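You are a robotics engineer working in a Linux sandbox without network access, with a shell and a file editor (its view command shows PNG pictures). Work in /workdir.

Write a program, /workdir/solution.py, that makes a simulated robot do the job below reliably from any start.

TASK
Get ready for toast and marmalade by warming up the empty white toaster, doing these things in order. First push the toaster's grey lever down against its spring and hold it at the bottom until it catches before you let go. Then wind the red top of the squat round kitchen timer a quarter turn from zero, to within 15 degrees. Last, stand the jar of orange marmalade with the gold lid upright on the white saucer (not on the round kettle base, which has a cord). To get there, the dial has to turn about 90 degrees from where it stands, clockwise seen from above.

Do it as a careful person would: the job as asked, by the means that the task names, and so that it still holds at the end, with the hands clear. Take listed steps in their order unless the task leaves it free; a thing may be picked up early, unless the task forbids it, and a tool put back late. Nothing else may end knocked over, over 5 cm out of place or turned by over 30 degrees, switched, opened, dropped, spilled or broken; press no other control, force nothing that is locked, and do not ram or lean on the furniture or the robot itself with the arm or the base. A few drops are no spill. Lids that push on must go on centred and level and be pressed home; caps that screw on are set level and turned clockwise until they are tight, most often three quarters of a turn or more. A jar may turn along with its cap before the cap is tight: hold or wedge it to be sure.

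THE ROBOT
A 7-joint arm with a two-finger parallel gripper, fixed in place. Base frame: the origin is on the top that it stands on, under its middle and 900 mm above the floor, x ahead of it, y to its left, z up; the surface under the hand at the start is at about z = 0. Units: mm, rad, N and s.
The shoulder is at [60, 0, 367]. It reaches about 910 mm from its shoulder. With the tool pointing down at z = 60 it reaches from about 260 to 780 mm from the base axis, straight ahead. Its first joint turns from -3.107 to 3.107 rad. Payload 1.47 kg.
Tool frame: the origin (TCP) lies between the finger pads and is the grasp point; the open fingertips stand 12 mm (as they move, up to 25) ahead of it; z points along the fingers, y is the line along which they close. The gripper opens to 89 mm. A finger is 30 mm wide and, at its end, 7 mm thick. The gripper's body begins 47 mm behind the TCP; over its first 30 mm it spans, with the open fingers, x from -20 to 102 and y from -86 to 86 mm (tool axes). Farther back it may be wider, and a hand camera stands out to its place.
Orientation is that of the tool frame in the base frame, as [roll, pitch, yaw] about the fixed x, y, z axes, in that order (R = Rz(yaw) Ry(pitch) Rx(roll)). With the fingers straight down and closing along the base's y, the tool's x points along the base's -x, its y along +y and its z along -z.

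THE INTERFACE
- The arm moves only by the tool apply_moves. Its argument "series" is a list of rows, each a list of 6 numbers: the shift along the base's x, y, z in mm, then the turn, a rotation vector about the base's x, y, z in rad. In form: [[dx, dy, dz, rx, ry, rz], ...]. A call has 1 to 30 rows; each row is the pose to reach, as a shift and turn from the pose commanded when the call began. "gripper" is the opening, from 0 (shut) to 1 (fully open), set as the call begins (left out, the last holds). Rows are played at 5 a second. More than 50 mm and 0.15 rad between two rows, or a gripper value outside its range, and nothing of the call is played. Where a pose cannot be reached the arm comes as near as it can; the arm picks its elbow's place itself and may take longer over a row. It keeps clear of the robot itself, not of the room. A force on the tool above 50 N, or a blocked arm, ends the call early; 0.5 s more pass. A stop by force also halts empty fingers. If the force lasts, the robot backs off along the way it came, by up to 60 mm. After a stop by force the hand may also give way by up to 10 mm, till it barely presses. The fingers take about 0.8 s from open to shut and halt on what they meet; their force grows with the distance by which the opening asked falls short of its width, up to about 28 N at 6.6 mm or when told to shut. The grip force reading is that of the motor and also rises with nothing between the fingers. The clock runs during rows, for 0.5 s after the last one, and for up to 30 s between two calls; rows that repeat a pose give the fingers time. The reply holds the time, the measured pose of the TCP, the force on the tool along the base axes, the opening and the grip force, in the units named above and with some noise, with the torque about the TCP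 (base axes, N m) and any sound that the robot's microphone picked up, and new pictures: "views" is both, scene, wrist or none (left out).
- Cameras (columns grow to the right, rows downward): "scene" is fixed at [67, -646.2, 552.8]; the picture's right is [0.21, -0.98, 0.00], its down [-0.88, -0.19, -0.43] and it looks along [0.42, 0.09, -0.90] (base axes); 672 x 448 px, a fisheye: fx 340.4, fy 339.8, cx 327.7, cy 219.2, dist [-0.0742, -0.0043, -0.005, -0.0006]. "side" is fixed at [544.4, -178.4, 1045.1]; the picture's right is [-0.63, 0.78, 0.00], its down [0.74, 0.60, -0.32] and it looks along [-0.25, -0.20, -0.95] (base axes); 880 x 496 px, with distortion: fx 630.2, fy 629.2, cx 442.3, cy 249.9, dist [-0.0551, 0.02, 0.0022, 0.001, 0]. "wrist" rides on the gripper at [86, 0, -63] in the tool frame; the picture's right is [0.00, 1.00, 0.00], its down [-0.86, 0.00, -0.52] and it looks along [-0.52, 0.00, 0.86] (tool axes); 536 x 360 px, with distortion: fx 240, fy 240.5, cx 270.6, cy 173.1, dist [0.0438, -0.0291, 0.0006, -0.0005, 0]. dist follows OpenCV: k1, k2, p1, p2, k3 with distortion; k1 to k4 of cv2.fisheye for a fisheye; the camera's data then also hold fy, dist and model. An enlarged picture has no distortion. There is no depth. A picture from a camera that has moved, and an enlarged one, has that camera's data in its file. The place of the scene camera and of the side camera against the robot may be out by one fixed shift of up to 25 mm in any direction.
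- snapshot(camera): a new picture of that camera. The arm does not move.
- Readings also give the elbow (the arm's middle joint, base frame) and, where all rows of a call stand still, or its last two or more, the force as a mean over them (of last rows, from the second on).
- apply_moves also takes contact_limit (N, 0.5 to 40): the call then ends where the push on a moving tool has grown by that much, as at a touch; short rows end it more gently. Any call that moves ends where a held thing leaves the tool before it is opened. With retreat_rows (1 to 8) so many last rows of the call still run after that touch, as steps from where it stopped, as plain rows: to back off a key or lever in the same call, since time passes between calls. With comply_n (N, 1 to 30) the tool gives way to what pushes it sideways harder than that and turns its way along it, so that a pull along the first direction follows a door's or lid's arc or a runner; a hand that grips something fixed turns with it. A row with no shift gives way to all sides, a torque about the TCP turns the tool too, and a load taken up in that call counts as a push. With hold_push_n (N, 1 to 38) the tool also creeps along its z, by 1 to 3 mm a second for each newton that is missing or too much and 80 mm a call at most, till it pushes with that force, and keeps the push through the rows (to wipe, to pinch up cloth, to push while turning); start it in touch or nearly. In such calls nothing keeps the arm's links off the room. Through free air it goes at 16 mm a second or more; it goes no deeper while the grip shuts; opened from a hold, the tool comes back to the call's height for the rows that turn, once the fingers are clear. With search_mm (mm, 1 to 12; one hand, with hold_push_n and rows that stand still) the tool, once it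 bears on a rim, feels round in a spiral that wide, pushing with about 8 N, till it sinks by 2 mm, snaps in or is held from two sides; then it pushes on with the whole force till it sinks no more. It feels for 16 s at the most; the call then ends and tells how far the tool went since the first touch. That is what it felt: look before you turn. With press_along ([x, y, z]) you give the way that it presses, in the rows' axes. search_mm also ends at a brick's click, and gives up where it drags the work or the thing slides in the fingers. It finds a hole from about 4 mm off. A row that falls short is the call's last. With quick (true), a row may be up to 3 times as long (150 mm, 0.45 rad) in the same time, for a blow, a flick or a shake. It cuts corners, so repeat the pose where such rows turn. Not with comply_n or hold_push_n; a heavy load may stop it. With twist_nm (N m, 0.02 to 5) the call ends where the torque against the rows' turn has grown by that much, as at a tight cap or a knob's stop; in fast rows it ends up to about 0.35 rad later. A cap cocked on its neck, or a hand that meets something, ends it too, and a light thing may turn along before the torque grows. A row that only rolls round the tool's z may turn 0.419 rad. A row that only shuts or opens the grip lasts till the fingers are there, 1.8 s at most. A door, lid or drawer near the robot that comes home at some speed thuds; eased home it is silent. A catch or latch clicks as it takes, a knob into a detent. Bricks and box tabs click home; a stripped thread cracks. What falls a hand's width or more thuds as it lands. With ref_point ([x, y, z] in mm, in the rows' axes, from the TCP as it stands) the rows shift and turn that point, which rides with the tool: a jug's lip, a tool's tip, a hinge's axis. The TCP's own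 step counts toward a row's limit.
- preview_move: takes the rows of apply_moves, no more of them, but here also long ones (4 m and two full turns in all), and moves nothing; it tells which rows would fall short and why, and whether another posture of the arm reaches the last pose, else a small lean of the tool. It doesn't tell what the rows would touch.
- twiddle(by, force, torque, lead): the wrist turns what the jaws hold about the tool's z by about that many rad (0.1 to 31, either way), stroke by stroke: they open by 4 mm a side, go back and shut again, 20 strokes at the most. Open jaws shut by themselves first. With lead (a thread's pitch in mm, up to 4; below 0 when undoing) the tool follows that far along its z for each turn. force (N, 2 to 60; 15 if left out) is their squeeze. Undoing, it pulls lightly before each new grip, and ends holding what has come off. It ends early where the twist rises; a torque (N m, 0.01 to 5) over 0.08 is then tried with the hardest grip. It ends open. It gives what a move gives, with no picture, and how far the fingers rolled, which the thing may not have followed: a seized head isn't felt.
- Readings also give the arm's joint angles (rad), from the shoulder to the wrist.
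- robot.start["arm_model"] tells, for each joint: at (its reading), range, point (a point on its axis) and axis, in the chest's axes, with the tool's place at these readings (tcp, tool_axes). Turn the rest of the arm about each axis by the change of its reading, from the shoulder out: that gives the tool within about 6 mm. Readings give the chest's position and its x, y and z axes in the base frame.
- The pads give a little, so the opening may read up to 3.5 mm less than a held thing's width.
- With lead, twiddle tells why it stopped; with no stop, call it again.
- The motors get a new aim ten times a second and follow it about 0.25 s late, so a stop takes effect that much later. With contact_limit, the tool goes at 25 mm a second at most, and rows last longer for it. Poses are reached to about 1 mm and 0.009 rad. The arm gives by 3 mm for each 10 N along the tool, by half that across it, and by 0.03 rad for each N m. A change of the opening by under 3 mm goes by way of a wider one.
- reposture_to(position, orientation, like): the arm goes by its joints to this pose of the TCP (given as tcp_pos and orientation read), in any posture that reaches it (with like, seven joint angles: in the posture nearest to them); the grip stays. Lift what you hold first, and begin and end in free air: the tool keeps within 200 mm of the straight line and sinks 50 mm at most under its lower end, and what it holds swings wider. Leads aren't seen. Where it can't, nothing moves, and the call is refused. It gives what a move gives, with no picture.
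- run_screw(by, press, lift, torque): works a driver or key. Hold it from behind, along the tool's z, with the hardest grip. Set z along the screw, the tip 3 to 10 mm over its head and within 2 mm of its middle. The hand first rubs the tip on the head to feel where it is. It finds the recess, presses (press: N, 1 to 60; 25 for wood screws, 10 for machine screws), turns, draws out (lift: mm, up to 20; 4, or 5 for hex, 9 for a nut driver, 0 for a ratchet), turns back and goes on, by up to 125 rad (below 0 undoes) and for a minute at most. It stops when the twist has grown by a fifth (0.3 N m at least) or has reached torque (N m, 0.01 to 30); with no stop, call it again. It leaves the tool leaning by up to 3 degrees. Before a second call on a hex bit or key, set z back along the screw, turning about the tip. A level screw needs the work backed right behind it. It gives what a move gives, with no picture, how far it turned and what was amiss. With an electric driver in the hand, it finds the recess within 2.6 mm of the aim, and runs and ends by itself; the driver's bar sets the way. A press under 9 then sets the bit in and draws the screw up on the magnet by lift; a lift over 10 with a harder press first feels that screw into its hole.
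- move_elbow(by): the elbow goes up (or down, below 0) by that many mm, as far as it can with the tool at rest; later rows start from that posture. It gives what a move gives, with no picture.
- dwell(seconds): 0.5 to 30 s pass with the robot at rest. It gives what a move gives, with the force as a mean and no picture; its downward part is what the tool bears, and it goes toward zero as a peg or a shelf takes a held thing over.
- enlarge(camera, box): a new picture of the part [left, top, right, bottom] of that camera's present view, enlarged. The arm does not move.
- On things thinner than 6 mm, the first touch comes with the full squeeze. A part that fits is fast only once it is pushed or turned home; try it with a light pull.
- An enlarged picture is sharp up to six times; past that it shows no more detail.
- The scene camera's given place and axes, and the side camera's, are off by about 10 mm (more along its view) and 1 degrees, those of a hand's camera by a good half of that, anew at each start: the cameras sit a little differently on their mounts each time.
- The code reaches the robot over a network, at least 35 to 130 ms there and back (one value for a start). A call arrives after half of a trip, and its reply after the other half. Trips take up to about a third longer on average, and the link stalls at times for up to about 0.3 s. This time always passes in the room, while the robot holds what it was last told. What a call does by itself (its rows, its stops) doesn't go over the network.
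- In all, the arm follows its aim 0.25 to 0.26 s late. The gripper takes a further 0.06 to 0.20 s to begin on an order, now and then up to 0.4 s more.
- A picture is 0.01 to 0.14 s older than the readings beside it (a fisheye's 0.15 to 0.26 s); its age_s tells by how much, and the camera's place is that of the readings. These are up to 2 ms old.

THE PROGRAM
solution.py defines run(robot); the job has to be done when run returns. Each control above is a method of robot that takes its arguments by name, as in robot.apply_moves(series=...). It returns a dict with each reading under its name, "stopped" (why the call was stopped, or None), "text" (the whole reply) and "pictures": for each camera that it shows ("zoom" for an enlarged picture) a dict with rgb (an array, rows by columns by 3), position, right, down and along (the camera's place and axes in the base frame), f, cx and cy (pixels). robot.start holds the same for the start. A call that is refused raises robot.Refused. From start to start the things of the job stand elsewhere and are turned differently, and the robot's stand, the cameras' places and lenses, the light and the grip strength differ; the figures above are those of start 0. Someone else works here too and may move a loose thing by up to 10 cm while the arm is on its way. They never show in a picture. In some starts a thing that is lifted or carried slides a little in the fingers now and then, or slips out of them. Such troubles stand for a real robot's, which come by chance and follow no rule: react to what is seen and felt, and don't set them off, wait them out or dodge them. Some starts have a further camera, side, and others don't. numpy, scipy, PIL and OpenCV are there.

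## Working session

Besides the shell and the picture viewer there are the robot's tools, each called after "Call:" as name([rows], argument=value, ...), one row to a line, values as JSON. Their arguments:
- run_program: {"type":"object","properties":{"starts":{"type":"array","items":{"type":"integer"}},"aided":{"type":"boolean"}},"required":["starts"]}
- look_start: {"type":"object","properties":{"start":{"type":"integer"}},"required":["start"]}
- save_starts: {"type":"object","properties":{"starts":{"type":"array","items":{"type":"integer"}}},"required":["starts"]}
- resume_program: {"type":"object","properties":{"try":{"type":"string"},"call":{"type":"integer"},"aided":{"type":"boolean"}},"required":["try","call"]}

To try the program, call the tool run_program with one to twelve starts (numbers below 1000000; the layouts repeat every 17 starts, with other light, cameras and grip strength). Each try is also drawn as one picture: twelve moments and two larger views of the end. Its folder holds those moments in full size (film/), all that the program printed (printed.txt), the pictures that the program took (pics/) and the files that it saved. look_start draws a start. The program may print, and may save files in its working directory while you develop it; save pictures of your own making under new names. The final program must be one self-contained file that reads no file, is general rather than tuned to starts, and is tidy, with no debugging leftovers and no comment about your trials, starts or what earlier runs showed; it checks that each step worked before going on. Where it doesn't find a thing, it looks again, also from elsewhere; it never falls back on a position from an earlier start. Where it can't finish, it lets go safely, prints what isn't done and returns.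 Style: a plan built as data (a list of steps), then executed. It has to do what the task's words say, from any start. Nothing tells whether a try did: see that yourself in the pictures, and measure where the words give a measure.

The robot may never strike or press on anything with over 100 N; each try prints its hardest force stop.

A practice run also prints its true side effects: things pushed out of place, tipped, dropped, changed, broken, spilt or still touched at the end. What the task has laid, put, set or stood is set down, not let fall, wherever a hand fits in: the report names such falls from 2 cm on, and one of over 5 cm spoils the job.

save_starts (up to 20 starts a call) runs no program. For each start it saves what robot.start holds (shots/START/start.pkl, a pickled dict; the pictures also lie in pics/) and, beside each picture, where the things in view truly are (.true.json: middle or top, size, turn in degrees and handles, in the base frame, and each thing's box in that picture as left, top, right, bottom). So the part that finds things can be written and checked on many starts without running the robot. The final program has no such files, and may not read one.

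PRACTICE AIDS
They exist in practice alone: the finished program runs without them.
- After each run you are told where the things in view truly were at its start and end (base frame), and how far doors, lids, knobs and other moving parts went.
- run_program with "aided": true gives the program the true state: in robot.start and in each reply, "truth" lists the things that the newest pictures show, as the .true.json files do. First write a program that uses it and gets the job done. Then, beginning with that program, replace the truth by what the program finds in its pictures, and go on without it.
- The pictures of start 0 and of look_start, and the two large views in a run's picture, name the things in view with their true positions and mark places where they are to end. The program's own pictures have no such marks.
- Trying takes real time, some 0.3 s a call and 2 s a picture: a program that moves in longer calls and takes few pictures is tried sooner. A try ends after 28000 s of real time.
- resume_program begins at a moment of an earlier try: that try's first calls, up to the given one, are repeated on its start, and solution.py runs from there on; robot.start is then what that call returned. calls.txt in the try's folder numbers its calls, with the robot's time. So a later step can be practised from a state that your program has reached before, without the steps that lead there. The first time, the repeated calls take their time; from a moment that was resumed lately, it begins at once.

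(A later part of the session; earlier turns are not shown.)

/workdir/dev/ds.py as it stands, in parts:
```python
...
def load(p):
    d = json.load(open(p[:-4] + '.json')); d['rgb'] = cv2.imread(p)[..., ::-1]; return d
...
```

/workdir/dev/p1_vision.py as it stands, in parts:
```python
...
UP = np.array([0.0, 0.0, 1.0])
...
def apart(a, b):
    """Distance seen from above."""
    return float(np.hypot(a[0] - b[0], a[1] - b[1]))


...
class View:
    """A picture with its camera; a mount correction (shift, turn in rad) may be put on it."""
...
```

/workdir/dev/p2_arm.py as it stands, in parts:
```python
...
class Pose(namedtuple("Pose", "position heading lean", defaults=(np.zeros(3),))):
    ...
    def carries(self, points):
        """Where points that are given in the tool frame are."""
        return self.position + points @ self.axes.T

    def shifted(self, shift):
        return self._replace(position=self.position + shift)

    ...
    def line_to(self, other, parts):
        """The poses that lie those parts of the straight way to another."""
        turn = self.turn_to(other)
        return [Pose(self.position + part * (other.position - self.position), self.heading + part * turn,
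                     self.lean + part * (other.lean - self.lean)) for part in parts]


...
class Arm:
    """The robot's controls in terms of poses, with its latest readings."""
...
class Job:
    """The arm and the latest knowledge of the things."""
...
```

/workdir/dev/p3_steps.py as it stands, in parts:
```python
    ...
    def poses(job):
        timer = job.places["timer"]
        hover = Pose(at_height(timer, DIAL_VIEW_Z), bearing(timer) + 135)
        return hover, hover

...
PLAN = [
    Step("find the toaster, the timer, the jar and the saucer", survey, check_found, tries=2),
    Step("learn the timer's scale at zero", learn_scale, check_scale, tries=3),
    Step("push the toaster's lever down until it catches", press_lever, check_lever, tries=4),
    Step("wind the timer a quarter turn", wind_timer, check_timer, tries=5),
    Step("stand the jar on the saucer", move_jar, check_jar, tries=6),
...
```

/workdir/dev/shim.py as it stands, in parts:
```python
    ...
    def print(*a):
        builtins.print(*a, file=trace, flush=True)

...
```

```bash
cd /workdir/dev; cat p3_steps.py
```

```text
# ---------------------------------------------------------------- step: find the things

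def lookouts(job, sightings):
    """Poses to search from: rolling on the spot until the toaster or the saucer
    has been sighted, then over the stretch of counter that leads to them."""
    here = job.arm.pose.position

    def leads():
        turns = [wrap(bearing(place) - bearing(here)) for place in sightings["toaster"] + sightings["saucer"]]
        return [turn for turn in turns if abs(turn) < 90]

    for roll in (-155.0, -80.0, 0.0, 80.0, 155.0):
        if not leads():
            yield Pose(here, bearing(here) + roll)
    if leads():
        toward = bearing(here) + np.percentile(leads(), 25)
        for swing, distance, height, roll, tilt in LOOKOUTS:
            position = at_height(SHOULDER, height) + distance * direction(toward + swing)
            yield Pose(position, toward + swing + roll, tilt * direction(0.0))


def survey(job):
    sightings = {name: [] for name in BULK}

    def sight(view):
        for name in BULK:
            sightings[name] += find(view, name, SHOULDER, 950.0)
            place = agreed(sightings[name])
            if place is not None:
                job.places[name] = place

    for view in job.start_views:
        sight(view)
    for count, pose in enumerate(lookouts(job, sightings), 1):
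        job.arm.swing_to(pose)
        job.views.append(job.arm.look())
        sight(job.views[-1])
        if count >= 4 and all(name in job.places for name in NEEDED):
            return


def check_found(job):
    for name in NEEDED:
        if name not in job.places:
            raise Trouble(f"the {name} is not to be seen")
    for name in ("toaster", "saucer", "jar"):
        job.inspect(name)
    job.calibrate()


# ---------------------------------------------------------------- step: learn the timer's scale

def read_side(job):
    """The side of the timer under the hand, unrolled; None if the timer doesn't show."""
    view = job.arm.look()
    job.views.append(view)
    if not job.track(view, "timer"):
        return None
    close = job.arm.zoom(view, job.places["timer"] + 42 * UP, 48.0)
    return unroll_timer(close, job.places["timer"]) if job.track(close, "timer", reach=10.0) else None


def learn_scale(job):
    def poses(job):
        timer = job.places["timer"]
        hover = Pose(at_height(timer, DIAL_VIEW_Z), bearing(timer) + 135)
        return hover, hover

    job.approach("timer", poses, watch=["jar"])
    sides, first_place = [], job.places["timer"]
    for quarter in range(4):
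        if quarter:
            job.arm.move(job.arm.pose.turned(-90.0))
        sides.append(read_side(job))
        if sides[-1] is None or apart(first_place, job.places["timer"]) > 20:
            raise Trouble("the timer is no longer under the hand")
    inks, facings, marks = map(np.array, zip(*sides))
    weights = facings[:, None, :] ** 3 + 1e-9
    job.index = index_azimuth(marks.max(axis=0))
    if job.index is not None:
        job.scale = np.roll((inks * weights).sum(axis=0) / weights.sum(axis=0), -round(job.index), axis=1)
    job.calibrate()


def check_scale(job):
    if job.scale is None:
        raise Trouble("the timer's index mark is not to be seen")


# ---------------------------------------------------------------- step: latch the lever

def lever_poses(toaster):
    """The pose from which the lever shows, and that in which the shut fingertips lie on it."""
    inward = direction(toaster[2])
    on_top = Pose(at_height(toaster, LEVER_TOP) - LEVER_AHEAD * inward, toaster[2] - 90, 40 * direction(90.0))
    on_top = on_top.shifted(-on_top.axes @ SHUT_FINGERTIP)
    return on_top.shifted(90 * UP - 45 * inward), on_top


def press_lever(job):
    arm = job.arm
    job.inspect("toaster")
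    toaster = job.places["toaster"]
    hover, on_top = lever_poses(toaster)
    arm.grip(0.0)
    job.travel(hover)
    if any(apart(place, toaster) > 10 for place in find(arm.look(), "toaster", toaster, 135.0)):
        raise Trouble("the toaster has been moved")
    arm.move(on_top.shifted(8 * UP), step=35.0)
    arm.feel(on_top.shifted(-(LEVER_TRAVEL + 10) * UP), force=14.0)
    bottom = arm.pose
    arm.move(*[bottom] * LEVER_HOLD_ROWS, bottom.shifted(25 * UP - 6 * direction(toaster[2])), hover)


def check_lever(job):
    if slit_showing(job.arm.look(), job.places["toaster"]) < 0.85:
        raise Trouble("the lever has not stayed down")


# ---------------------------------------------------------------- step: wind the timer

def index_roll(job):
    """The roll at which the hand's camera faces the timer's index mark."""
    return float(np.clip(wrap(job.index - bearing(job.places["timer"])), -MAX_ROLL, MAX_ROLL))


def dial_poses(job):
    """Over the timer and round its dial, headed so that the whole turn clears its neighbours."""
    timer, turn = job.places["timer"], WIND - job.wound

    def grip(roll):
        return Pose(at_height(timer, DIAL_GRIP_Z), bearing(timer) + roll)

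    def cost(roll):
        sweep = [grip(roll - part * turn) for part in np.linspace(0, 1, 7)]
        rolling = abs(roll - job.arm.pose.roll) + 0.5 * abs(roll - turn - index_roll(job))
        return 30 * job.crowding(sweep, skip=["timer"]) + rolling

    rolls = [roll for roll in np.arange(-MAX_ROLL, MAX_ROLL + 1, 10.0) if abs(roll - turn) <= MAX_ROLL]
    best = grip(min(rolls, key=cost))
    return best.at_least(DIAL_CLOSE_Z), best


def wind_timer(job):
    """Turn the dial by what is still missing, pressing down so that the timer's body stays put,
    then rise to where the index mark shows."""
    arm = job.arm
    grip = job.approach("timer", dial_poses, watch=["jar"])
    if abs(WIND - job.wound) > WIND_TOLERANCE:
        if arm.feel(grip, force=6.0):
            raise Trouble("the fingers met something beside the dial")
        around, pressing = arm.pose, arm.pose.shifted(-DIAL_PRESS * UP)
        try:
            arm.move(around, pressing, pressing, pressing.turned(job.wound - WIND), roll_step=13.0, gripper=0.0)
        finally:
            if abs(arm.width - 2 * BULK["timer"].radius) < 4:
                job.wound -= around.turn_to(arm.pose)
    above, facing = arm.pose.at_least(DIAL_VIEW_Z), index_roll(job)
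    reading = above.rolled_to(np.clip(above.roll, facing - 30, facing + 30))
    arm.move(arm.pose, above, reading, gripper=1.0)


def check_timer(job):
    """Read the dial's scale against the index mark, rolling round to wherever that shows."""
    arm = job.arm
    for roll in (arm.pose.roll, index_roll(job), 135.0, 45.0, -45.0, -135.0):
        if abs(roll - arm.pose.roll) > 3:
            arm.move(arm.pose.rolled_to(roll))
        side = read_side(job)
        if side is None:
            raise Trouble("the timer is no longer under the hand")
        ink, facing, mark = side
        index = index_azimuth(mark)
        if index is None:
            continue
        turns = np.arange(-10, 150)
        scores = scale_agreement(job.scale, np.roll(ink, -round(index), axis=1), np.roll(facing, -round(index)), turns)
        best = np.argmax(scores - 0.001 * np.abs(turns - job.wound))
        if scores[best] > 0.55:
            job.index, job.wound = index, float(turns[best])
            if abs(WIND - job.wound) > WIND_TOLERANCE:
                raise Trouble(f"the timer reads {job.wound:.0f} degrees")
            return
    raise Trouble("the timer's scale cannot be read")


# ---------------------------------------------------------------- step: stand the jar on the saucer

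JAR_HANG = Pose(np.zeros(3), 0.0, JAR_TILT * direction(0.0)).axes.T @ [JAR_GRIP_SHORT, 0.0, -JAR_GRIP_Z]


def holding(foot, hang, swing):
    """The pose that has the jar's foot at that place, headed that far off the arm's own heading."""
    pose = Pose(foot, bearing(foot) + swing, JAR_TILT * direction(0.0))
    return pose.shifted(-pose.axes @ hang)


def above_jar(grip):
    return grip.shifted(75 * UP - 25 * direction(grip.heading))


def best_swing(job, foot, hang):
    """The least swing at which the arm reaches a jar standing there and the hand clears its neighbours."""
    def cost(swing):
        pose = holding(foot, hang, swing)
        poses = [pose, above_jar(pose)]
        return abs(swing) + 3 * job.crowding(poses, skip=["jar"]) + 10 * max(map(out_of_reach, poses))

    return min(np.arange(-60.0, 61.0, 5.0), key=cost)


def jar_poses(job):
    """Over the jar and round its body."""
    jar = job.places["jar"]
    grip = holding(jar, JAR_HANG, best_swing(job, jar, JAR_HANG))
    return above_jar(grip), grip


def look_at_load(job):
    """See how the jar hangs now and where the saucer is; gives the jar's foot and whether the saucer showed."""
    pose, view = job.arm.pose, job.arm.look()
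    foot = find_jar_near(view, pose.carries(job.hang))
    if foot is None or job.arm.width < 50:
        raise Trouble("the jar is not in the hand")
    job.hang = pose.axes.T @ (foot - pose.position)
    return foot, job.track(view, "saucer")


def grip_jar(job):
    job.arm.grip(0.0)
    if abs(job.arm.width - 2 * BULK["jar"].radius) > 6:
        raise Trouble("the fingers did not close on the jar")
    job.hang = JAR_HANG


def lower_jar(job):
    """Lower the jar until it bears on something; gives its foot."""
    arm = job.arm
    arm.feel(arm.pose.shifted(-(max(arm.pose.carries(job.hang)[2], 0.0) + 12) * UP), force=3.0)
    return look_at_load(job)[0]


def set_jar_down(job):
    """Stand the jar where it is or, if that is on a rim, on the way back to where it stood; gives its foot."""
    foot = lower_jar(job)
    for _ in range(3):
        if foot[2] > STANDING_Z:
            lifted = job.arm.pose.shifted(25 * UP)
            job.arm.move(lifted, lifted.shifted(60 * direction(azimuth(job.places["jar"] - foot))))
            foot = lower_jar(job)
    return foot


def renew_grip(job):
    """Stand the jar, which has slid, and take it by its body again."""
    print("The jar has slid in the fingers; taking a new grip.")
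    arm = job.arm
    foot = at_height(set_jar_down(job), 0.0)
    job.places["jar"], job.hang = foot, None
    arm.move(arm.pose, holding(foot, JAR_HANG, wrap(arm.pose.heading - bearing(foot))), step=20.0, gripper=1.0)
    grip_jar(job)


def short_of_saucer(job, foot, distance):
    """The pose that has the jar at carrying height, that far from the saucer's middle on the foot's side."""
    saucer = job.places["saucer"]
    place = at_height(saucer, CARRY_HIGH) + distance * direction(azimuth(foot - saucer))
    return holding(place, job.hang, best_swing(job, saucer, job.hang))


def way_to_saucer(job, foot):
    """Stops that lift the jar and carry it round what is in its way, low where the counter is bare, to just
    short of the saucer. Detours go to the toaster's side rather than toward the counter's edge."""
    start, saucer = job.arm.pose, job.places["saucer"]
    end = short_of_saucer(job, foot, 0.0)
    swings = wrap(end.heading - bearing(saucer)), wrap(start.heading - bearing(foot))
    along = direction(azimuth(saucer - foot))
    inward = np.cross(UP, along)
    inward *= np.sign(inward @ (job.places["toaster"] - foot))
    girth = BULK["jar"].radius * direction(np.arange(0.0, 360.0, 30.0))
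    body = np.vstack([HAND, job.hang + girth @ start.axes])
    abreast = foot + along * np.clip(along @ (job.places["timer"] - foot), 0, apart(foot, saucer))

    def stops(height, detour):
        corners = [foot, abreast + detour * inward] if detour else [foot]
        if apart(corners[-1], saucer) > NEAR_SAUCER:
            back = direction(azimuth(corners[-1] - saucer))
            corners += [saucer + (BESIDE_SAUCER + 30) * back, saucer + BESIDE_SAUCER * back]
        heights = [height] * (len(corners) - 1) + [CARRY_HIGH]
        return [holding(at_height(corner, z), job.hang, np.interp(apart(corner, saucer), [0, apart(foot, saucer)], swings))
                for corner, z in zip(corners, heights)]

    def cost(choice):
        height, detour = choice
        crowding = job.crowding(way_through(*stops(*choice), end), body, skip=["jar", "saucer"])
        return 20 * crowding + max(detour, -5 * detour) + 2 * height

    choices = product((CARRY_LOW, CARRY_HIGH), (0, -20, 20, 40, 60, 80, 110, 140, 180))
    return stops(*min(choices, key=cost))


def carry_jar(job):
    """Bring the jar over the saucer's middle leg by leg, with a look at both before each.
    The legs over the rim are short, so that a jar that slips cannot be dragged far against the saucer."""
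    for _ in range(16):
        foot, saucer_shows = look_at_load(job)
        left = apart(foot, job.places["saucer"])
        if left < 8 or (left < 12 and foot[2] < STANDING_Z):
            return
        if left > OVER_RIM + 30 and np.linalg.norm(job.hang - JAR_HANG) > 15:
            renew_grip(job)
        elif left > NEAR_SAUCER or foot[2] < CARRY_HIGH - 8:
            job.arm.move(*way_to_saucer(job, foot), step=35.0)
        elif left < OVER_RIM + 15:
            job.arm.move(short_of_saucer(job, foot, 0.0), step=35.0)
        elif saucer_shows:
            job.arm.move(short_of_saucer(job, foot, OVER_RIM), step=35.0)
        else:
            let_go(job)
            job.inspect("saucer")
            raise Trouble("the saucer is not where it was")
    raise Trouble("the jar does not get to the saucer")


def move_jar(job):
    job.arm.move(job.approach("jar", jar_poses, watch=["timer", "saucer"]), step=28.0)
    grip_jar(job)
    carry_jar(job)
    if lower_jar(job)[2] > STANDING_Z:
        raise Trouble("the jar does not come down in the saucer's well")
    release(job)


def check_jar(job):
    view = job.arm.look()
    if not job.track(view, "saucer"):
        view = job.inspect("saucer")
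    foot = find_jar_near(view, job.places["jar"])
    if foot is None or abs(foot[2] - SAUCER_WELL.height) > 12 or apart(foot, job.places["saucer"]) > 15:
        raise Trouble("the jar does not stand in the middle of the saucer")


# ---------------------------------------------------------------- the plan

def release(job):
    """Open the fingers where they are and draw the hand up and back."""
    arm = job.arm
    if job.hang is not None:
        job.places["jar"], job.hang = at_height(arm.pose.carries(job.hang), 0.0), None
    rise, ahead = max(0.0, TRAVEL_Z - arm.pose.position[2]), at_height(arm.pose.axes[:, 2], 0.0)
    clear = arm.pose.shifted(rise * (UP - 0.35 * ahead))
    if 20 < arm.width < 80:
        arm.move(arm.pose, clear, gripper=1.0)
    elif rise > 10:
        arm.move(clear)


def let_go(job):
    """After any trouble: set down what is held and get the hand clear."""
    holds_jar = job.hang is not None and job.arm.width > 50
    for action in [set_jar_down, release] if holds_jar else [release]:
        try:
            action(job)
        except (Trouble, job.arm.robot.Refused) as trouble:
            print(f"While letting go: {trouble}")


Step = namedtuple("Step", "goal act check tries")
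PLAN = [
    Step("find the toaster, the timer, the jar and the saucer", survey, check_found, tries=2),
    Step("learn the timer's scale at zero", learn_scale, check_scale, tries=3),
    Step("push the toaster's lever down until it catches", press_lever, check_lever, tries=4),
    Step("wind the timer a quarter turn", wind_timer, check_timer, tries=5),
    Step("stand the jar on the saucer", move_jar, check_jar, tries=6),
]


def run(robot):
    job = Job(robot)
    for number, step in enumerate(PLAN):
        for _ in range(step.tries):
            try:
                step.act(job)
                step.check(job)
            except (Trouble, robot.Refused) as trouble:
                print(f"Trying to {step.goal}: {trouble}")
                let_go(job)
            else:
                print(f"Done: {step.goal}.")
                break
        else:
            print("Not done: " + "; ".join(later.goal for later in PLAN[number:]) + ".")
            return
```

```bash
cd /workdir; for d in runs/011_*; do echo $d $(head -1 $d/trace.txt | sed 's/.*\[/[/') $(grep -c MISSED $d/trace.txt); done; cat runs/011_start395678/trace.txt | cut -c1-190; cat dev/tl.py
```

```text
runs/011_start1037 ['scene', 'wrist', 'side'] 8
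runs/011_start173456 ['scene', 'wrist', 'side'] 6
runs/011_start2058 ['scene', 'wrist', 'side'] 8
runs/011_start284567 ['scene', 'wrist', 'side'] 9
runs/011_start3061 ['scene', 'wrist', 'side'] 8
runs/011_start395678 ['scene', 'wrist', 'side'] 9
runs/011_start40123 ['scene', 'wrist', 'side'] 9
runs/011_start506789 ['scene', 'wrist', 'side'] 8
runs/011_start51234 ['scene', 'wrist', 'side'] 7
runs/011_start62345 ['scene', 'wrist', 'side'] 9
runs/011_start717890 ['scene', 'wrist', 'side'] 7
runs/011_start928901 ['scene', 'wrist', 'side'] 9
      cwd /workdir/runs/011_start395678 ['scene', 'wrist', 'side']
  1   6.4 cpu 3.1 repos  [329, -348, 400]  F [-0.3, 1.1, 0.1] w 89.0 [-1.0, -0.5, 0.1, 2.5, 0.1, 0.6, -0.1]  
  3   9.5 cpu 1.1 repos  [419, -376, 390]  F [0.6, 0.3, -0.4] w 89.0 [-1.4, -0.2, 0.4, 2.6, -0.5, -0.4, 0.4]  
  5  13.6 cpu 1.0 repos  [286, -366, 360]  F [0.6, 0.0, -1.2] w 89.0 [-1.1, -0.2, -0.1, 2.2, 0.2, 1.1, -1.5]  
  7  18.7 cpu 1.0 repos  [305, -317, 360]  F [-0.3, 0.5, 0.3] w 89.0 [-0.8, -0.3, 0.0, 2.3, -0.2, 1.1, 1.5]  
  9  22.2 cpu 1.0 repos  [624, -333, 383]  F [0.6, 0.7, 0.0] w 89.0 [-0.6, 0.2, 0.0, 2.2, 0.0, -0.3, -0.0]  
      see toaster [751.9, -419.6, 14.9] [3.3, -3.3]
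 11  23.4 cpu 0.0 repos  [448, -517, 218]  F [0.8, 0.4, -0.9] w 89.0 [-0.9, 0.6, -0.0, 2.2, -0.0, -0.7, 0.0]  
      see saucer [537.3, -642.1, 0.0] [0.3, -6.1]
 13  25.2 cpu 0.0 repos  [341, -475, 343]  F [-0.1, 0.0, -0.4] w 89.0 [-1.1, -0.1, 0.0, 2.4, 0.0, 0.2, -0.0]  
      see jar [375.1, -541.6, 0.0] [-0.9, -5.6]
      mount [-2.1  4.1 -2.5] [ 0.03 -0.14 -0.04] {'toaster': [752.0, -420.0, 15.0], 'saucer': [537.0, -642.0, 0.0], 'kettle base': [509.0, -394.0, 0.0], 'timer': [133.0, -320.0, 0.0], 'jar':
Done: find the toaster, the timer, the jar and the saucer.
 15  28.8 cpu 0.6 repos  [134, -320, 195]  F [-0.7, 1.1, 0.5] w 89.0 [-0.7, -0.3, -0.6, 2.7, -0.3, 0.7, -2.2]  
      see jar MISSED 
      see timer [128.5, -318.8, 0.0] [-1.5, -0.8]
 17  29.8 cpu 0.0 apply2 gripper=1.0 [128, -319, 176] err 0.9 F [-0.4, -0.3, 0.8] w 89.0 [-0.7, -0.2, -0.7, 2.7, -0.3, 0.6, -2.2]  
      see jar MISSED 
      see timer [128.3, -318.3, 0.0] [-1.7, -0.3]
      see timer [128.4, -318.3, 0.0] [-1.6, -0.3]
      see timer [128.4, -318.8, 0.0] [-1.6, -0.8]
 21  31.5 cpu 0.0 apply5  [129, -319, 176] err 1.2 F [0.3, 0.3, 0.0] w 89.0 [-0.9, -0.2, -0.4, 2.7, -0.2, 0.6, -0.7]  
      see timer [129.6, -318.3, 0.0] [-0.4, -0.3]
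      see timer [129.0, -318.2, 0.0] [-1.0, -0.2]
 24  33.2 cpu 0.0 apply5  [127, -319, 176] err 1.9 F [-0.3, 0.2, 0.0] w 89.0 [-1.1, -0.2, -0.3, 2.7, -0.1, 0.6, 0.8]  
      see timer [129.6, -319.2, 0.0] [-0.4, -1.2]
      see timer [130.0, -318.4, 0.0] [0.0, -0.4]
 27  34.9 cpu 0.0 apply5  [128, -318, 176] err 1.0 F [0.1, -0.6, 0.0] w 89.0 [-1.3, -0.2, -0.1, 2.7, -0.0, 0.6, 2.4]  
      see timer [128.8, -320.1, 0.0] [-1.2, -2.1]
      see timer [129.5, -319.7, 0.0] [-0.5, -1.7]
      index_azimuth (3.964435807740655, 0.23)
      mount [-2.6  4.8 -2. ] [ 0.05 -0.1  -0.06] {'toaster': [752.0, -420.0, 15.0], 'saucer': [537.0, -642.0, 0.0], 'kettle base': [509.0, -394.0, 0.0], 'timer': [129.0, -320.0, 0.0], 'jar':
Done: learn the timer's scale at zero.
 30  39.1 cpu 1.2 repos  [622, -340, 382]  F [0.5, -0.2, 0.0] w 89.0 [-0.6, 0.2, 0.0, 2.2, 0.0, -0.3, -0.0]  
      see toaster [749.0, -415.3, 14.7] [0.4, 1.1]
 32  40.9 cpu 0.0 apply1 gripper=0.0 [622, -340, 382] err 0.6 F [-0.1, -0.0, -0.2] w 0.0 [-0.6, 0.2, 0.0, 2.2, 0.0, -0.3, -0.0]  
 33  42.8 cpu 0.0 repos  [548, -468, 261]  F [-0.1, -0.5, 0.5] w 0.0 [-1.3, 0.7, 0.5, 1.6, 0.5, 0.8, 0.0]  
 35  44.2 cpu 0.0 apply4  [593, -456, 180] err 1.3 F [0.2, -0.2, -0.1] w 0.0 [-1.2, 0.9, 0.5, 1.5, 0.5, 0.6, 0.0]  
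 36  48.3 cpu 0.0 apply16 contact=14.0 [592, -457, 111] err 8.2 F [-1.5, 1.5, 3.6] w 0.0 [-1.2, 1.0, 0.5, 1.5, 0.5, 0.5, -0.1] stopped in row 16: the force on the tool changed by as much as 
      true: toaster lever 57.9
 37  50.5 cpu 0.0 apply8  [549, -469, 261] err 1.7 F [-0.1, -0.3, -0.9] w 0.0 [-1.3, 0.7, 0.5, 1.6, 0.5, 0.8, 0.0]  
      slit_showing 1.0
Done: push the toaster's lever down until it catches.
 39  52.7 cpu 0.0 repos  [129, -319, 195]  F [-0.3, -0.4, 0.9] w 0.0 [-1.4, -0.2, 0.1, 2.7, 0.0, 0.7, 0.5]  
      see jar MISSED 
      see timer [130.4, -318.7, 0.0] [0.4, -0.7]
 41  53.9 cpu 0.0 apply3 gripper=1.0 [131, -320, 88] err 1.9 F [0.0, -1.1, 0.0] w 88.8 [-1.4, 0.1, 0.0, 2.7, -0.0, 0.3, 0.5]  
      see jar MISSED 
      see timer [130.4, -318.3, 0.0] [0.4, -0.3]
 43  55.7 cpu 0.0 apply6 contact=6.0 [130, -317, 60] err 1.4 F [-0.2, 0.0, 0.2] w 88.8 [-1.4, 0.3, 0.0, 2.7, -0.0, 0.1, 0.6]  
 44  59.2 cpu 0.0 apply11 gripper=0.0 [132, -319, 60] err 5.5 F [-0.4, 3.5, 15.0] w 61.8 [-1.0, 0.3, -0.3, 2.7, 0.5, 0.1, 1.8]  
      true: dial 91.6
 45  62.8 cpu 0.0 apply11 gripper=1.0 [131, -317, 170] err 5.5 F [0.3, -0.2, -0.1] w 88.6 [-0.4, -0.3, -1.0, 2.7, -0.5, 0.6, -0.1]  
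 46  63.7 cpu 0.0 apply2 gripper=1.0 [130, -317, 170] err 1.0 F [-0.4, -0.2, 0.2] w 88.6 [-0.3, -0.4, -1.1, 2.7, -0.5, 0.6, -0.5]  
      see timer [129.6, -317.7, 0.0] [-0.4, 0.3]
      see timer [129.2, -317.7, 0.0] [-0.8, 0.3]
      index_azimuth (2.8636602652945413, 0.31)
      scale_agreement (91, 0.91, 0.73)
Done: wind the timer a quarter turn.
 49  66.0 cpu 0.0 repos  [360, -515, 196]  F [0.3, 0.1, 0.2] w 88.6 [-1.0, 0.5, -0.0, 2.4, -0.0, -0.6, 0.0]  
      see timer MISSED 
      see saucer [535.7, -635.5, 0.0] [-1.3, 0.5]
      see jar [375.5, -536.5, 0.0] [-0.5, -0.5]
 51  67.0 cpu 0.1 apply2 gripper=1.0 [358, -507, 146] err 2.1 F [-1.1, -0.1, -0.4] w 88.6 [-1.0, 0.6, -0.0, 2.3, -0.0, -0.7, 0.0]  
      see timer MISSED 
      see saucer [535.2, -634.7, 0.0] [-1.8, 1.3]
      see jar [376.2, -536.4, 0.0] [0.2, -0.4]
 53  68.5 cpu 0.0 apply4  [374, -529, 73] err 1.4 F [0.2, 0.4, 0.3] w 88.6 [-1.0, 0.9, -0.0, 2.1, 0.0, -0.8, 0.0]  
 54  70.1 cpu 0.0 apply1 gripper=0.0 [373, -530, 73] err 0.2 F [-0.1, -0.2, 0.4] w 69.8 [-1.0, 0.9, -0.0, 2.1, 0.0, -0.8, 0.0]  
      find_jar_near [377.1, -536.5, -3.6]
      see saucer [532.2, -633.4, 0.0] [-4.8, 2.6]
 56  72.4 cpu 0.1 apply4  [418, -559, 116] err 1.5 F [-0.2, 0.3, -2.0] w 60.0 [-1.0, 0.8, -0.0, 2.0, -0.0, -0.6, 0.0]  
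      true: orange marmalade jar [377.0, -536.0, 52.0] -> [407.0, -548.0, 56.0] yaw -133.0 -122.0 tilt 4
      find_jar_near [411.0, -546.9, -0.8]
      see saucer [536.1, -635.8, 0.0] [-0.9, 0.2]
The jar has slid in the fingers; taking a new grip.
 58  73.7 cpu 0.0 apply3 contact=3.0 [419, -560, 113] err 9.3 F [0.2, 0.7, -0.7] w 60.0 [-1.0, 0.9, -0.0, 2.0, -0.0, -0.6, 0.0] stopped in row 3: the force on the tool changed by as much as 
      find_jar_near [411.3, -548.2, -3.8]
      see saucer [535.9, -635.6, 0.0] [-1.1, 0.4]
 60  75.5 cpu 0.0 apply4 gripper=1.0 [408, -542, 71] err 1.2 F [-0.3, 0.2, 0.5] w 88.9 [-1.0, 0.9, -0.0, 2.0, -0.0, -0.7, 0.0]  
      true: orange marmalade jar [407.0, -549.0, 53.0] -> [403.0, -549.0, 52.0] yaw -122.0 -122.0 tilt 0
 61  77.3 cpu 0.0 apply1 gripper=0.0 [408, -542, 71] err 0.8 F [-0.2, -0.2, 0.1] w 71.5 [-1.0, 1.0, -0.0, 2.0, 0.0, -0.7, 0.0]  
      true: orange marmalade jar [403.0, -549.0, 52.0] -> [410.0, -546.0, 52.0] yaw -122.0 -120.0 tilt 0
      find_jar_near [410.3, -546.9, -3.6]
      see saucer [533.6, -634.1, 0.0] [-3.4, 1.9]
 63  78.6 cpu 0.1 apply2  [408, -543, 115] err 0.7 F [-0.7, -0.2, -1.5] w 71.5 [-1.0, 0.8, -0.0, 2.1, -0.0, -0.6, 0.0]  
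      true: orange marmalade jar [410.0, -546.0, 52.0] -> [410.0, -547.0, 95.0] yaw -120.0 -120.0 tilt 1
      find_jar_near [410.5, -547.3, 40.1]
      see saucer [535.5, -635.3, 0.0] [-1.5, 0.7]
 65  79.8 cpu 0.1 apply3  [474, -589, 115] err 0.4 F [-1.0, 0.0, -2.7] w 71.5 [-0.9, 1.0, -0.0, 1.8, 0.0, -0.4, 0.0]  
      true: orange marmalade jar [410.0, -546.0, 95.0] -> [476.0, -593.0, 95.0] yaw -120.0 -117.0 tilt 0
      find_jar_near [476.6, -593.0, 40.3]
      see saucer MISSED 
 67  81.2 cpu 0.1 apply3  [533, -631, 116] err 1.6 F [-0.2, -0.1, -1.3] w 71.5 [-0.9, 1.1, 0.0, 1.4, -0.0, -0.2, 0.0]  
      true: orange marmalade jar [476.0, -592.0, 95.0] -> [535.0, -634.0, 96.0] yaw -117.0 -115.0 tilt 1
      find_jar_near [535.9, -635.3, 42.1]
      see saucer MISSED 
 69  83.9 cpu 0.0 apply11 contact=3.0 [533, -631, 76] err 14.9 F [-0.4, 0.0, 0.7] w 71.5 [-0.9, 1.2, 0.0, 1.3, -0.0, -0.3, 0.0] stopped in row 10: the force on the tool changed by as much as
      true: orange marmalade jar [535.0, -634.0, 96.0] -> [535.0, -634.0, 57.0] yaw -115.0 -115.0 tilt 1
      find_jar_near [535.6, -634.2, 2.8]
      see saucer MISSED 
 71  86.0 cpu 0.0 apply5 gripper=1.0 [513, -606, 194] err 1.2 F [0.1, 0.5, -0.1] w 88.8 [-0.9, 0.8, 0.0, 1.7, -0.0, -0.2, 0.0]  
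      see saucer [537.7, -636.5, 0.0] [0.7, -0.5]
      find_jar_near [536.1, -634.3, -1.2]
Done: stand the jar on the saucer.
import sys, glob, re
for d in sorted(glob.glob(f'/workdir/runs/{sys.argv[1]}_start*'), key=lambda s: int(s.split('start')[-1])):
    try: L = open(d + '/trace.txt').read().splitlines()
    except OSError: print(d, 'no trace'); continue
    calls = [l for l in L if re.match(r'\s*\d+\s+\d+\.\d cpu', l)]
    lever = [float(l.split()[1]) for l in calls if 'contact=14' in l]
    end = float(calls[-1].split()[1])
    ev = [l.strip()[:90] for l in L if not re.match(r'\s*\d+\s+\d+\.\d cpu|\s{6}|Done', l)]
    moved = [l.strip()[:100] for l in L if re.search(r'true: (kitchen timer|saucer|toaster \[|drink|kettle)', l)]
    sc = [l.split('agreement')[1] for l in L if 'scale_agr' in l]
    print(d.split('start')[-1], 'after latch %.1f' % (end - lever[-1]) if lever else '', 'pop' if any(l.rstrip().endswith('pop') for l in calls) else '', sc, ev, moved)
```

```bash
cd /workdir; for d in runs/010_* runs/011_*; do echo $d $(head -1 $d/trace.txt | sed 's/.*\[/[/') "|" $(grep -B1 -m1 'true: orange' $d/trace.txt | cut -c1-110 | tr '\n' ' '); done; python3 - <<'E'
import glob,pickle
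n=[]
for d in sorted(glob.glob('/workdir/shots/*/start.pkl'), key=lambda s:int(s.split('/')[-2])):
    s=pickle.load(open(d,'rb')); n.append((d.split('/')[-2], 'side' in s['pictures']))
print(n)
E
ls runs/011_start1037; head -20 runs/011_start1037/calls.txt | cut -c1-200
```

```text
runs/010_start0 [-1.0, -0.5, 0.1, 2.5, 0.1, 0.6, -0.1] | 55 69.7 cpu 0.1 apply8 [437, -525, 113] err 0.6 F [-0.2, 0.2, -2.0] w 71.5 [-1.0, 0.8, 0.0, 2.1, 0.0, -0.6, true: orange marmalade jar [282.0, -456.0, 52.0] -> [441.0, -531.0, 92.0] yaw -156.0 -147.0 tilt 1
runs/010_start1 [-1.0, -0.5, 0.1, 2.5, 0.1, 0.6, -0.1] | 55 73.2 cpu 0.1 apply8 [459, -592, 113] err 0.6 F [0.3, 0.6, -2.1] w 70.7 [-1.0, 0.9, -0.0, 1.8, -0.0, -0.5 true: orange marmalade jar [317.0, -501.0, 52.0] -> [463.0, -598.0, 91.0] yaw 51.0 53.0 tilt 1
runs/010_start12 [-1.0, -0.5, 0.1, 2.5, 0.1, 0.6, -0.1] | 55 72.2 cpu 0.1 apply5 [452, -606, 111] err 1.2 F [1.0, -0.3, -2.7] w 71.4 [-1.0, 1.0, -0.0, 1.7, -0.0, -0. true: orange marmalade jar [388.0, -581.0, 52.0] -> [457.0, -613.0, 92.0] yaw 35.0 39.0 tilt 1
runs/010_start13 [-0.8, -0.5, -0.1, 2.5, -0.1, 0.6, 0.1] | 55 71.5 cpu 0.1 apply6 [422, -558, 114] err 4.1 F [0.1, -0.1, -1.7] w 70.6 [-1.0, 0.8, -0.0, 2.0, -0.0, -0. true: orange marmalade jar [330.0, -506.0, 52.0] -> [427.0, -566.0, 96.0] yaw 67.0 72.0 tilt 1
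runs/010_start14 [-0.8, -0.5, -0.1, 2.5, -0.1, 0.6, 0.1] | 56 73.2 cpu 0.1 apply5 [419, -564, 112] err 0.9 F [0.1, 0.0, -2.1] w 71.5 [-1.0, 0.9, -0.0, 2.0, -0.0, -0.6 true: orange marmalade jar [346.0, -525.0, 52.0] -> [423.0, -570.0, 92.0] yaw 54.0 58.0 tilt 0
runs/010_start15 [-0.8, -0.5, -0.1, 2.5, -0.1, 0.6, 0.1] | 55 71.8 cpu 0.1 apply2 [383, -555, 112] err 1.4 F [-0.5, -0.3, -2.2] w 71.5 [-1.0, 0.8, -0.0, 2.1, 0.0, -0. true: orange marmalade jar [386.0, -562.0, 52.0] -> [386.0, -561.0, 92.0] yaw -128.0 -128.0 tilt 1
runs/010_start16 [-0.8, -0.5, -0.1, 2.5, -0.1, 0.6, 0.1] | 55 71.4 cpu 0.1 apply4 [454, -607, 111] err 0.7 F [0.7, 0.1, -1.9] w 71.6 [-1.0, 1.0, -0.0, 1.7, -0.0, -0.4 true: orange marmalade jar [410.0, -590.0, 52.0] -> [459.0, -615.0, 91.0] yaw 125.0 127.0 tilt 0
runs/010_start17 [-1.0, -0.5, 0.1, 2.5, 0.1, 0.6, -0.1] | 57 75.9 cpu 0.1 apply8 [438, -526, 114] err 0.5 F [-0.2, 0.6, -2.5] w 71.6 [-1.0, 0.8, 0.0, 2.1, 0.0, -0.6, true: orange marmalade jar [284.0, -455.0, 52.0] -> [442.0, -531.0, 94.0] yaw -156.0 -146.0 tilt 1
runs/010_start18 [-0.8, -0.5, -0.1, 2.5, -0.1, 0.6, 0.1] | 55 74.0 cpu 0.1 apply8 [464, -594, 110] err 1.2 F [0.9, 0.5, -1.9] w 71.1 [-1.0, 1.0, -0.0, 1.8, 0.0, -0.4, true: orange marmalade jar [317.0, -500.0, 52.0] -> [466.0, -599.0, 90.0] yaw 52.0 58.0 tilt 1
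runs/010_start19 [-0.8, -0.5, -0.1, 2.5, -0.1, 0.6, 0.1] | 55 72.8 cpu 0.1 apply2 [393, -594, 111] err 1.7 F [-0.5, -0.2, -2.3] w 69.5 [-1.0, 0.9, -0.0, 1.9, -0.0, -0 true: orange marmalade jar [396.0, -600.0, 52.0] -> [396.0, -599.0, 91.0] yaw 132.0 132.0 tilt 0
runs/010_start20 [-0.8, -0.5, -0.1, 2.5, -0.1, 0.6, 0.1] | 56 71.7 cpu 0.1 apply4 [424, -560, 114] err 2.7 F [0.8, 0.0, -1.7] w 70.1 [-1.0, 0.9, -0.0, 2.0, -0.0, -0.6 true: orange marmalade jar [378.0, -535.0, 52.0] -> [430.0, -568.0, 94.0] yaw -132.0 -130.0 tilt 0
runs/010_start21 [-0.8, -0.5, -0.1, 2.5, -0.1, 0.6, 0.1] | 55 70.7 cpu 0.1 apply2 [388, -571, 113] err 1.0 F [-1.1, 0.2, -2.0] w 71.8 [-1.0, 0.8, -0.0, 2.0, 0.0, -0.6 true: orange marmalade jar [393.0, -579.0, 52.0] -> [392.0, -578.0, 93.0] yaw -63.0 -64.0 tilt 1
runs/011_start1037 ['scene', 'wrist', 'side'] | 55 75.6 cpu 0.1 apply8 [440, -527, 113] err 1.0 F [0.3, 0.4, -1.8] w 71.8 [-1.0, 0.8, 0.0, 2.1, -0.1, -0.6, true: orange marmalade jar [283.0, -456.0, 52.0] -> [444.0, -532.0, 92.0] yaw -156.0 -144.0 tilt 1
runs/011_start173456 ['scene', 'wrist', 'side'] | 55 71.4 cpu 0.1 apply2 [400, -574, 114] err 2.7 F [0.6, -0.3, -2.4] w 71.4 [-1.0, 0.9, -0.0, 2.0, 0.0, -0.6 true: orange marmalade jar [405.0, -580.0, 52.0] -> [404.0, -581.0, 93.0] yaw -141.0 -142.0 tilt 1
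runs/011_start2058 ['scene', 'wrist', 'side'] | 55 74.1 cpu 0.1 apply8 [460, -594, 110] err 1.5 F [0.3, 0.0, -1.1] w 70.4 [-1.0, 1.0, -0.0, 1.8, -0.0, -0.5 true: orange marmalade jar [319.0, -500.0, 52.0] -> [464.0, -599.0, 89.0] yaw 52.0 54.0 tilt 0
runs/011_start284567 ['scene', 'wrist', 'side'] | 55 70.6 cpu 0.1 apply2 [389, -572, 113] err 0.8 F [-1.0, -0.6, -1.6] w 71.8 [-1.0, 0.8, -0.0, 2.0, -0.0, -0 true: orange marmalade jar [393.0, -578.0, 52.0] -> [393.0, -579.0, 93.0] yaw -63.0 -63.0 tilt 1
runs/011_start3061 ['scene', 'wrist', 'side'] | 57 76.4 cpu 0.1 apply8 [460, -595, 114] err 1.9 F [-0.1, 0.1, -1.9] w 71.7 [-1.0, 0.9, -0.0, 1.8, -0.0, -0. true: orange marmalade jar [317.0, -500.0, 52.0] -> [465.0, -602.0, 92.0] yaw 52.0 58.0 tilt 1
runs/011_start395678 ['scene', 'wrist', 'side'] | 56 72.4 cpu 0.1 apply4 [418, -559, 116] err 1.5 F [-0.2, 0.3, -2.0] w 60.0 [-1.0, 0.8, -0.0, 2.0, -0.0, -0. true: orange marmalade jar [377.0, -536.0, 52.0] -> [407.0, -548.0, 56.0] yaw -133.0 -122.0 tilt 4
runs/011_start40123 ['scene', 'wrist', 'side'] | 56 70.2 cpu 0.1 apply4 [424, -562, 113] err 1.1 F [-0.4, 0.5, -2.0] w 69.6 [-1.0, 0.9, -0.0, 2.0, -0.0, -0. true: orange marmalade jar [376.0, -536.0, 52.0] -> [428.0, -569.0, 92.0] yaw -133.0 -131.0 tilt 0
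runs/011_start506789 ['scene', 'wrist', 'side'] | 55 75.4 cpu 0.1 apply2 [395, -589, 113] err 1.4 F [0.1, -0.5, -1.2] w 69.6 [-1.0, 0.9, -0.0, 1.9, -0.0, -0. true: orange marmalade jar [398.0, -599.0, 52.0] -> [399.0, -598.0, 92.0] yaw 134.0 134.0 tilt 1
runs/011_start51234 ['scene', 'wrist', 'side'] | 55 74.5 cpu 0.1 apply6 [424, -559, 114] err 3.8 F [0.5, -0.2, -1.8] w 70.9 [-1.0, 0.9, -0.0, 2.0, -0.0, -0. true: orange marmalade jar [330.0, -506.0, 52.0] -> [428.0, -566.0, 94.0] yaw 67.0 72.0 tilt 0
runs/011_start62345 ['scene', 'wrist', 'side'] | 55 73.8 cpu 0.1 apply5 [426, -551, 115] err 1.8 F [0.2, 0.8, -2.1] w 69.4 [-1.0, 0.8, -0.0, 2.0, -0.0, -0.6 true: orange marmalade jar [368.0, -523.0, 52.0] -> [429.0, -555.0, 93.0] yaw -45.0 -42.0 tilt 0
runs/011_start717890 ['scene', 'wrist', 'side'] | 56 74.9 cpu 0.1 apply5 [421, -563, 114] err 2.9 F [0.2, -0.6, -2.4] w 71.6 [-1.0, 0.9, -0.0, 2.0, -0.0, -0. true: orange marmalade jar [347.0, -525.0, 52.0] -> [424.0, -569.0, 93.0] yaw 54.0 58.0 tilt 1
runs/011_start928901 ['scene', 'wrist', 'side'] | 55 73.9 cpu 0.1 apply2 [391, -573, 110] err 1.6 F [0.7, 1.0, -1.7] w 71.5 [-1.0, 0.9, -0.0, 2.0, -0.0, -0.6 true: orange marmalade jar [394.0, -578.0, 52.0] -> [394.0, -577.0, 92.0] yaw -63.0 -63.0 tilt 1
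[('0', True), ('1', True), ('2', True), ('3', True), ('4', True), ('5', True), ('6', True), ('7', True), ('8', True), ('9', True), ('10', True), ('11', True), ('12', True), ('13', True), ('14', True), ('15', True), ('16', True)]
calls.txt
film
film.png
pics
printed.txt
solution.py
trace.txt
1 5.5 s reposture_to
2 5.6 s snapshot
3 8.5 s reposture_to
4 8.6 s snapshot
5 12.3 s reposture_to
6 12.4 s snapshot
7 17.7 s reposture_to
8 17.8 s snapshot
9 21.6 s reposture_to
10 21.7 s snapshot
11 24.0 s reposture_to
12 24.1 s snapshot
13 27.0 s reposture_to
14 27.1 s snapshot
15 30.9 s reposture_to
16 31.0 s snapshot
17 32.0 s apply_moves
18 32.1 s snapshot
19 32.2 s snapshot
20 32.3 s enlarge
```

```bash
cd /workdir/dev; cat > faults.py <<'E'


# ---- development fault injection (not in the final program)
_run2 = run
FAULTS = {}
#FAULTS#


def run(robot):
    import os
    f = FAULTS.get(int(os.getcwd().split('start')[-1]), {})
    fake, looks = {}, dict(n=0)
    init = Job.__init__

    def job_init(self, r):
        init(self, r)
        self.start_views = [View(p) for k, p in r.start['pictures'].items() if k not in f.get('drop', ())]
    Job.__init__ = job_init

    track = Job.track

    def faked(self, view, name, **k):
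        return True if name in fake else track(self, view, name, **k)
    Job.track = faked

    unmoved = Job.unmoved

    def counted(self, before, name, watch):
        for n in list(fake):
            if fake[n] == looks['n']:
                del fake[n]
        looks['n'] += 1
        return unmoved(self, before, name, watch)
    Job.unmoved = counted

    gj = grip_jar

    def gripped(job):
        fake.clear()
        gj(job)
    globals()['grip_jar'] = gripped

    for i, step in enumerate(PLAN):
        def act(job, step=step, i=i):
            for (at, name, offset, until) in list(f.get('moved', [])):
                if at == i:
                    f['moved'].remove((at, name, offset, until))
                    job.places[name] = job.places[name] + np.array([*offset, 0.0])
                    print('      FAULT belief', name, np.round(job.places[name]).tolist())
                    looks['n'] = 0
                    if until:
                        fake[name] = until
                    if name == 'timer' and job.index is not None:
                        job.index += f.get('index', 0)
            step.act(job)
        PLAN[i] = step._replace(act=act)

    play, load = Arm.play, look_at_load
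    ref = {}

    def looked(job):
        ref['job'] = job
        return load(job)
    globals()['look_at_load'] = looked

    def slipping(self, poses, **options):
        job = ref.get('job')
        if f.get('slip') and job and job.hang is not None and 'contact_limit' not in options:
            left = [apart(p.carries(job.hang), job.places['saucer']) for p in [self.pose] + poses]
            want = f['slip'][0]
            for k in range(len(poses)):
                if left[k] > want >= left[k + 1] - 3:
                    a = ([self.pose] + poses)[k]
                    at = a.line_to(poses[k], [min(1, (left[k] - want) / (left[k] - left[k + 1]))])[0]
                    f['slip'].pop(0)
                    print('      FAULT slip at', want)
                    play(self, poses[:k] + [at])
                    play(self, [at], gripper=1.0)
                    up = at.shifted(max(15, 145 - at.position[2]) * UP)
                    play(self, at.line_to(up, [0.5, 1]))
                    play(self, [up], gripper=0.0)
                    return 'the held thing left the tool'
        return play(self, poses, **options)
    Arm.play = slipping
    _run2(robot)
E
cat > build.sh <<'E'
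#!/bin/bash
# build.sh [debug|faults TABLE.py]
cd /workdir/dev
cat p1_vision.py p2_arm.py p3_steps.py > final.py
if [ "$1" = debug ]; then cat final.py shim.py > ../solution.py
elif [ "$1" = faults ]; then cat final.py shim.py > ../solution.py; sed -e "/#FAULTS#/r $2" faults.py >> ../solution.py
else cp final.py ../solution.py; fi
python3 -m py_compile ../solution.py && wc -l ../solution.py; rm -rf ../__pycache__
E
cat > table1.py <<'E'
FAULTS = {
    0: dict(drop=['side', 'scene']),
    1: dict(drop=['side'], moved=[(4, 'jar', (-80, -50), 0)]),
    2: dict(drop=['side'], moved=[(3, 'timer', (-60, -70), 0)], index=120),
    3: dict(drop=['side'], moved=[(4, 'saucer', (70, 60), 0)]),
    5: dict(drop=['side'], moved=[(4, 'saucer', (-30, -90), 99)]),
    6: dict(drop=['side'], moved=[(4, 'jar', (-40, -85), 1)]),
    8: dict(drop=['side'], moved=[(3, 'timer', (-90, 30), 1)], index=-70),
    10: dict(drop=['side'], slip=[140]),
    12: dict(drop=['side'], slip=[72]),
    13: dict(drop=['side'], slip=[40]),
    14: dict(drop=['side'], slip=[95]),
    16: dict(drop=['side'], moved=[(1, 'timer', (-95, 0), 0), (2, 'toaster', (-60, -60), 0)]),
}
E
./build.sh faults table1.py
```

```text
1256 ../solution.py
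```

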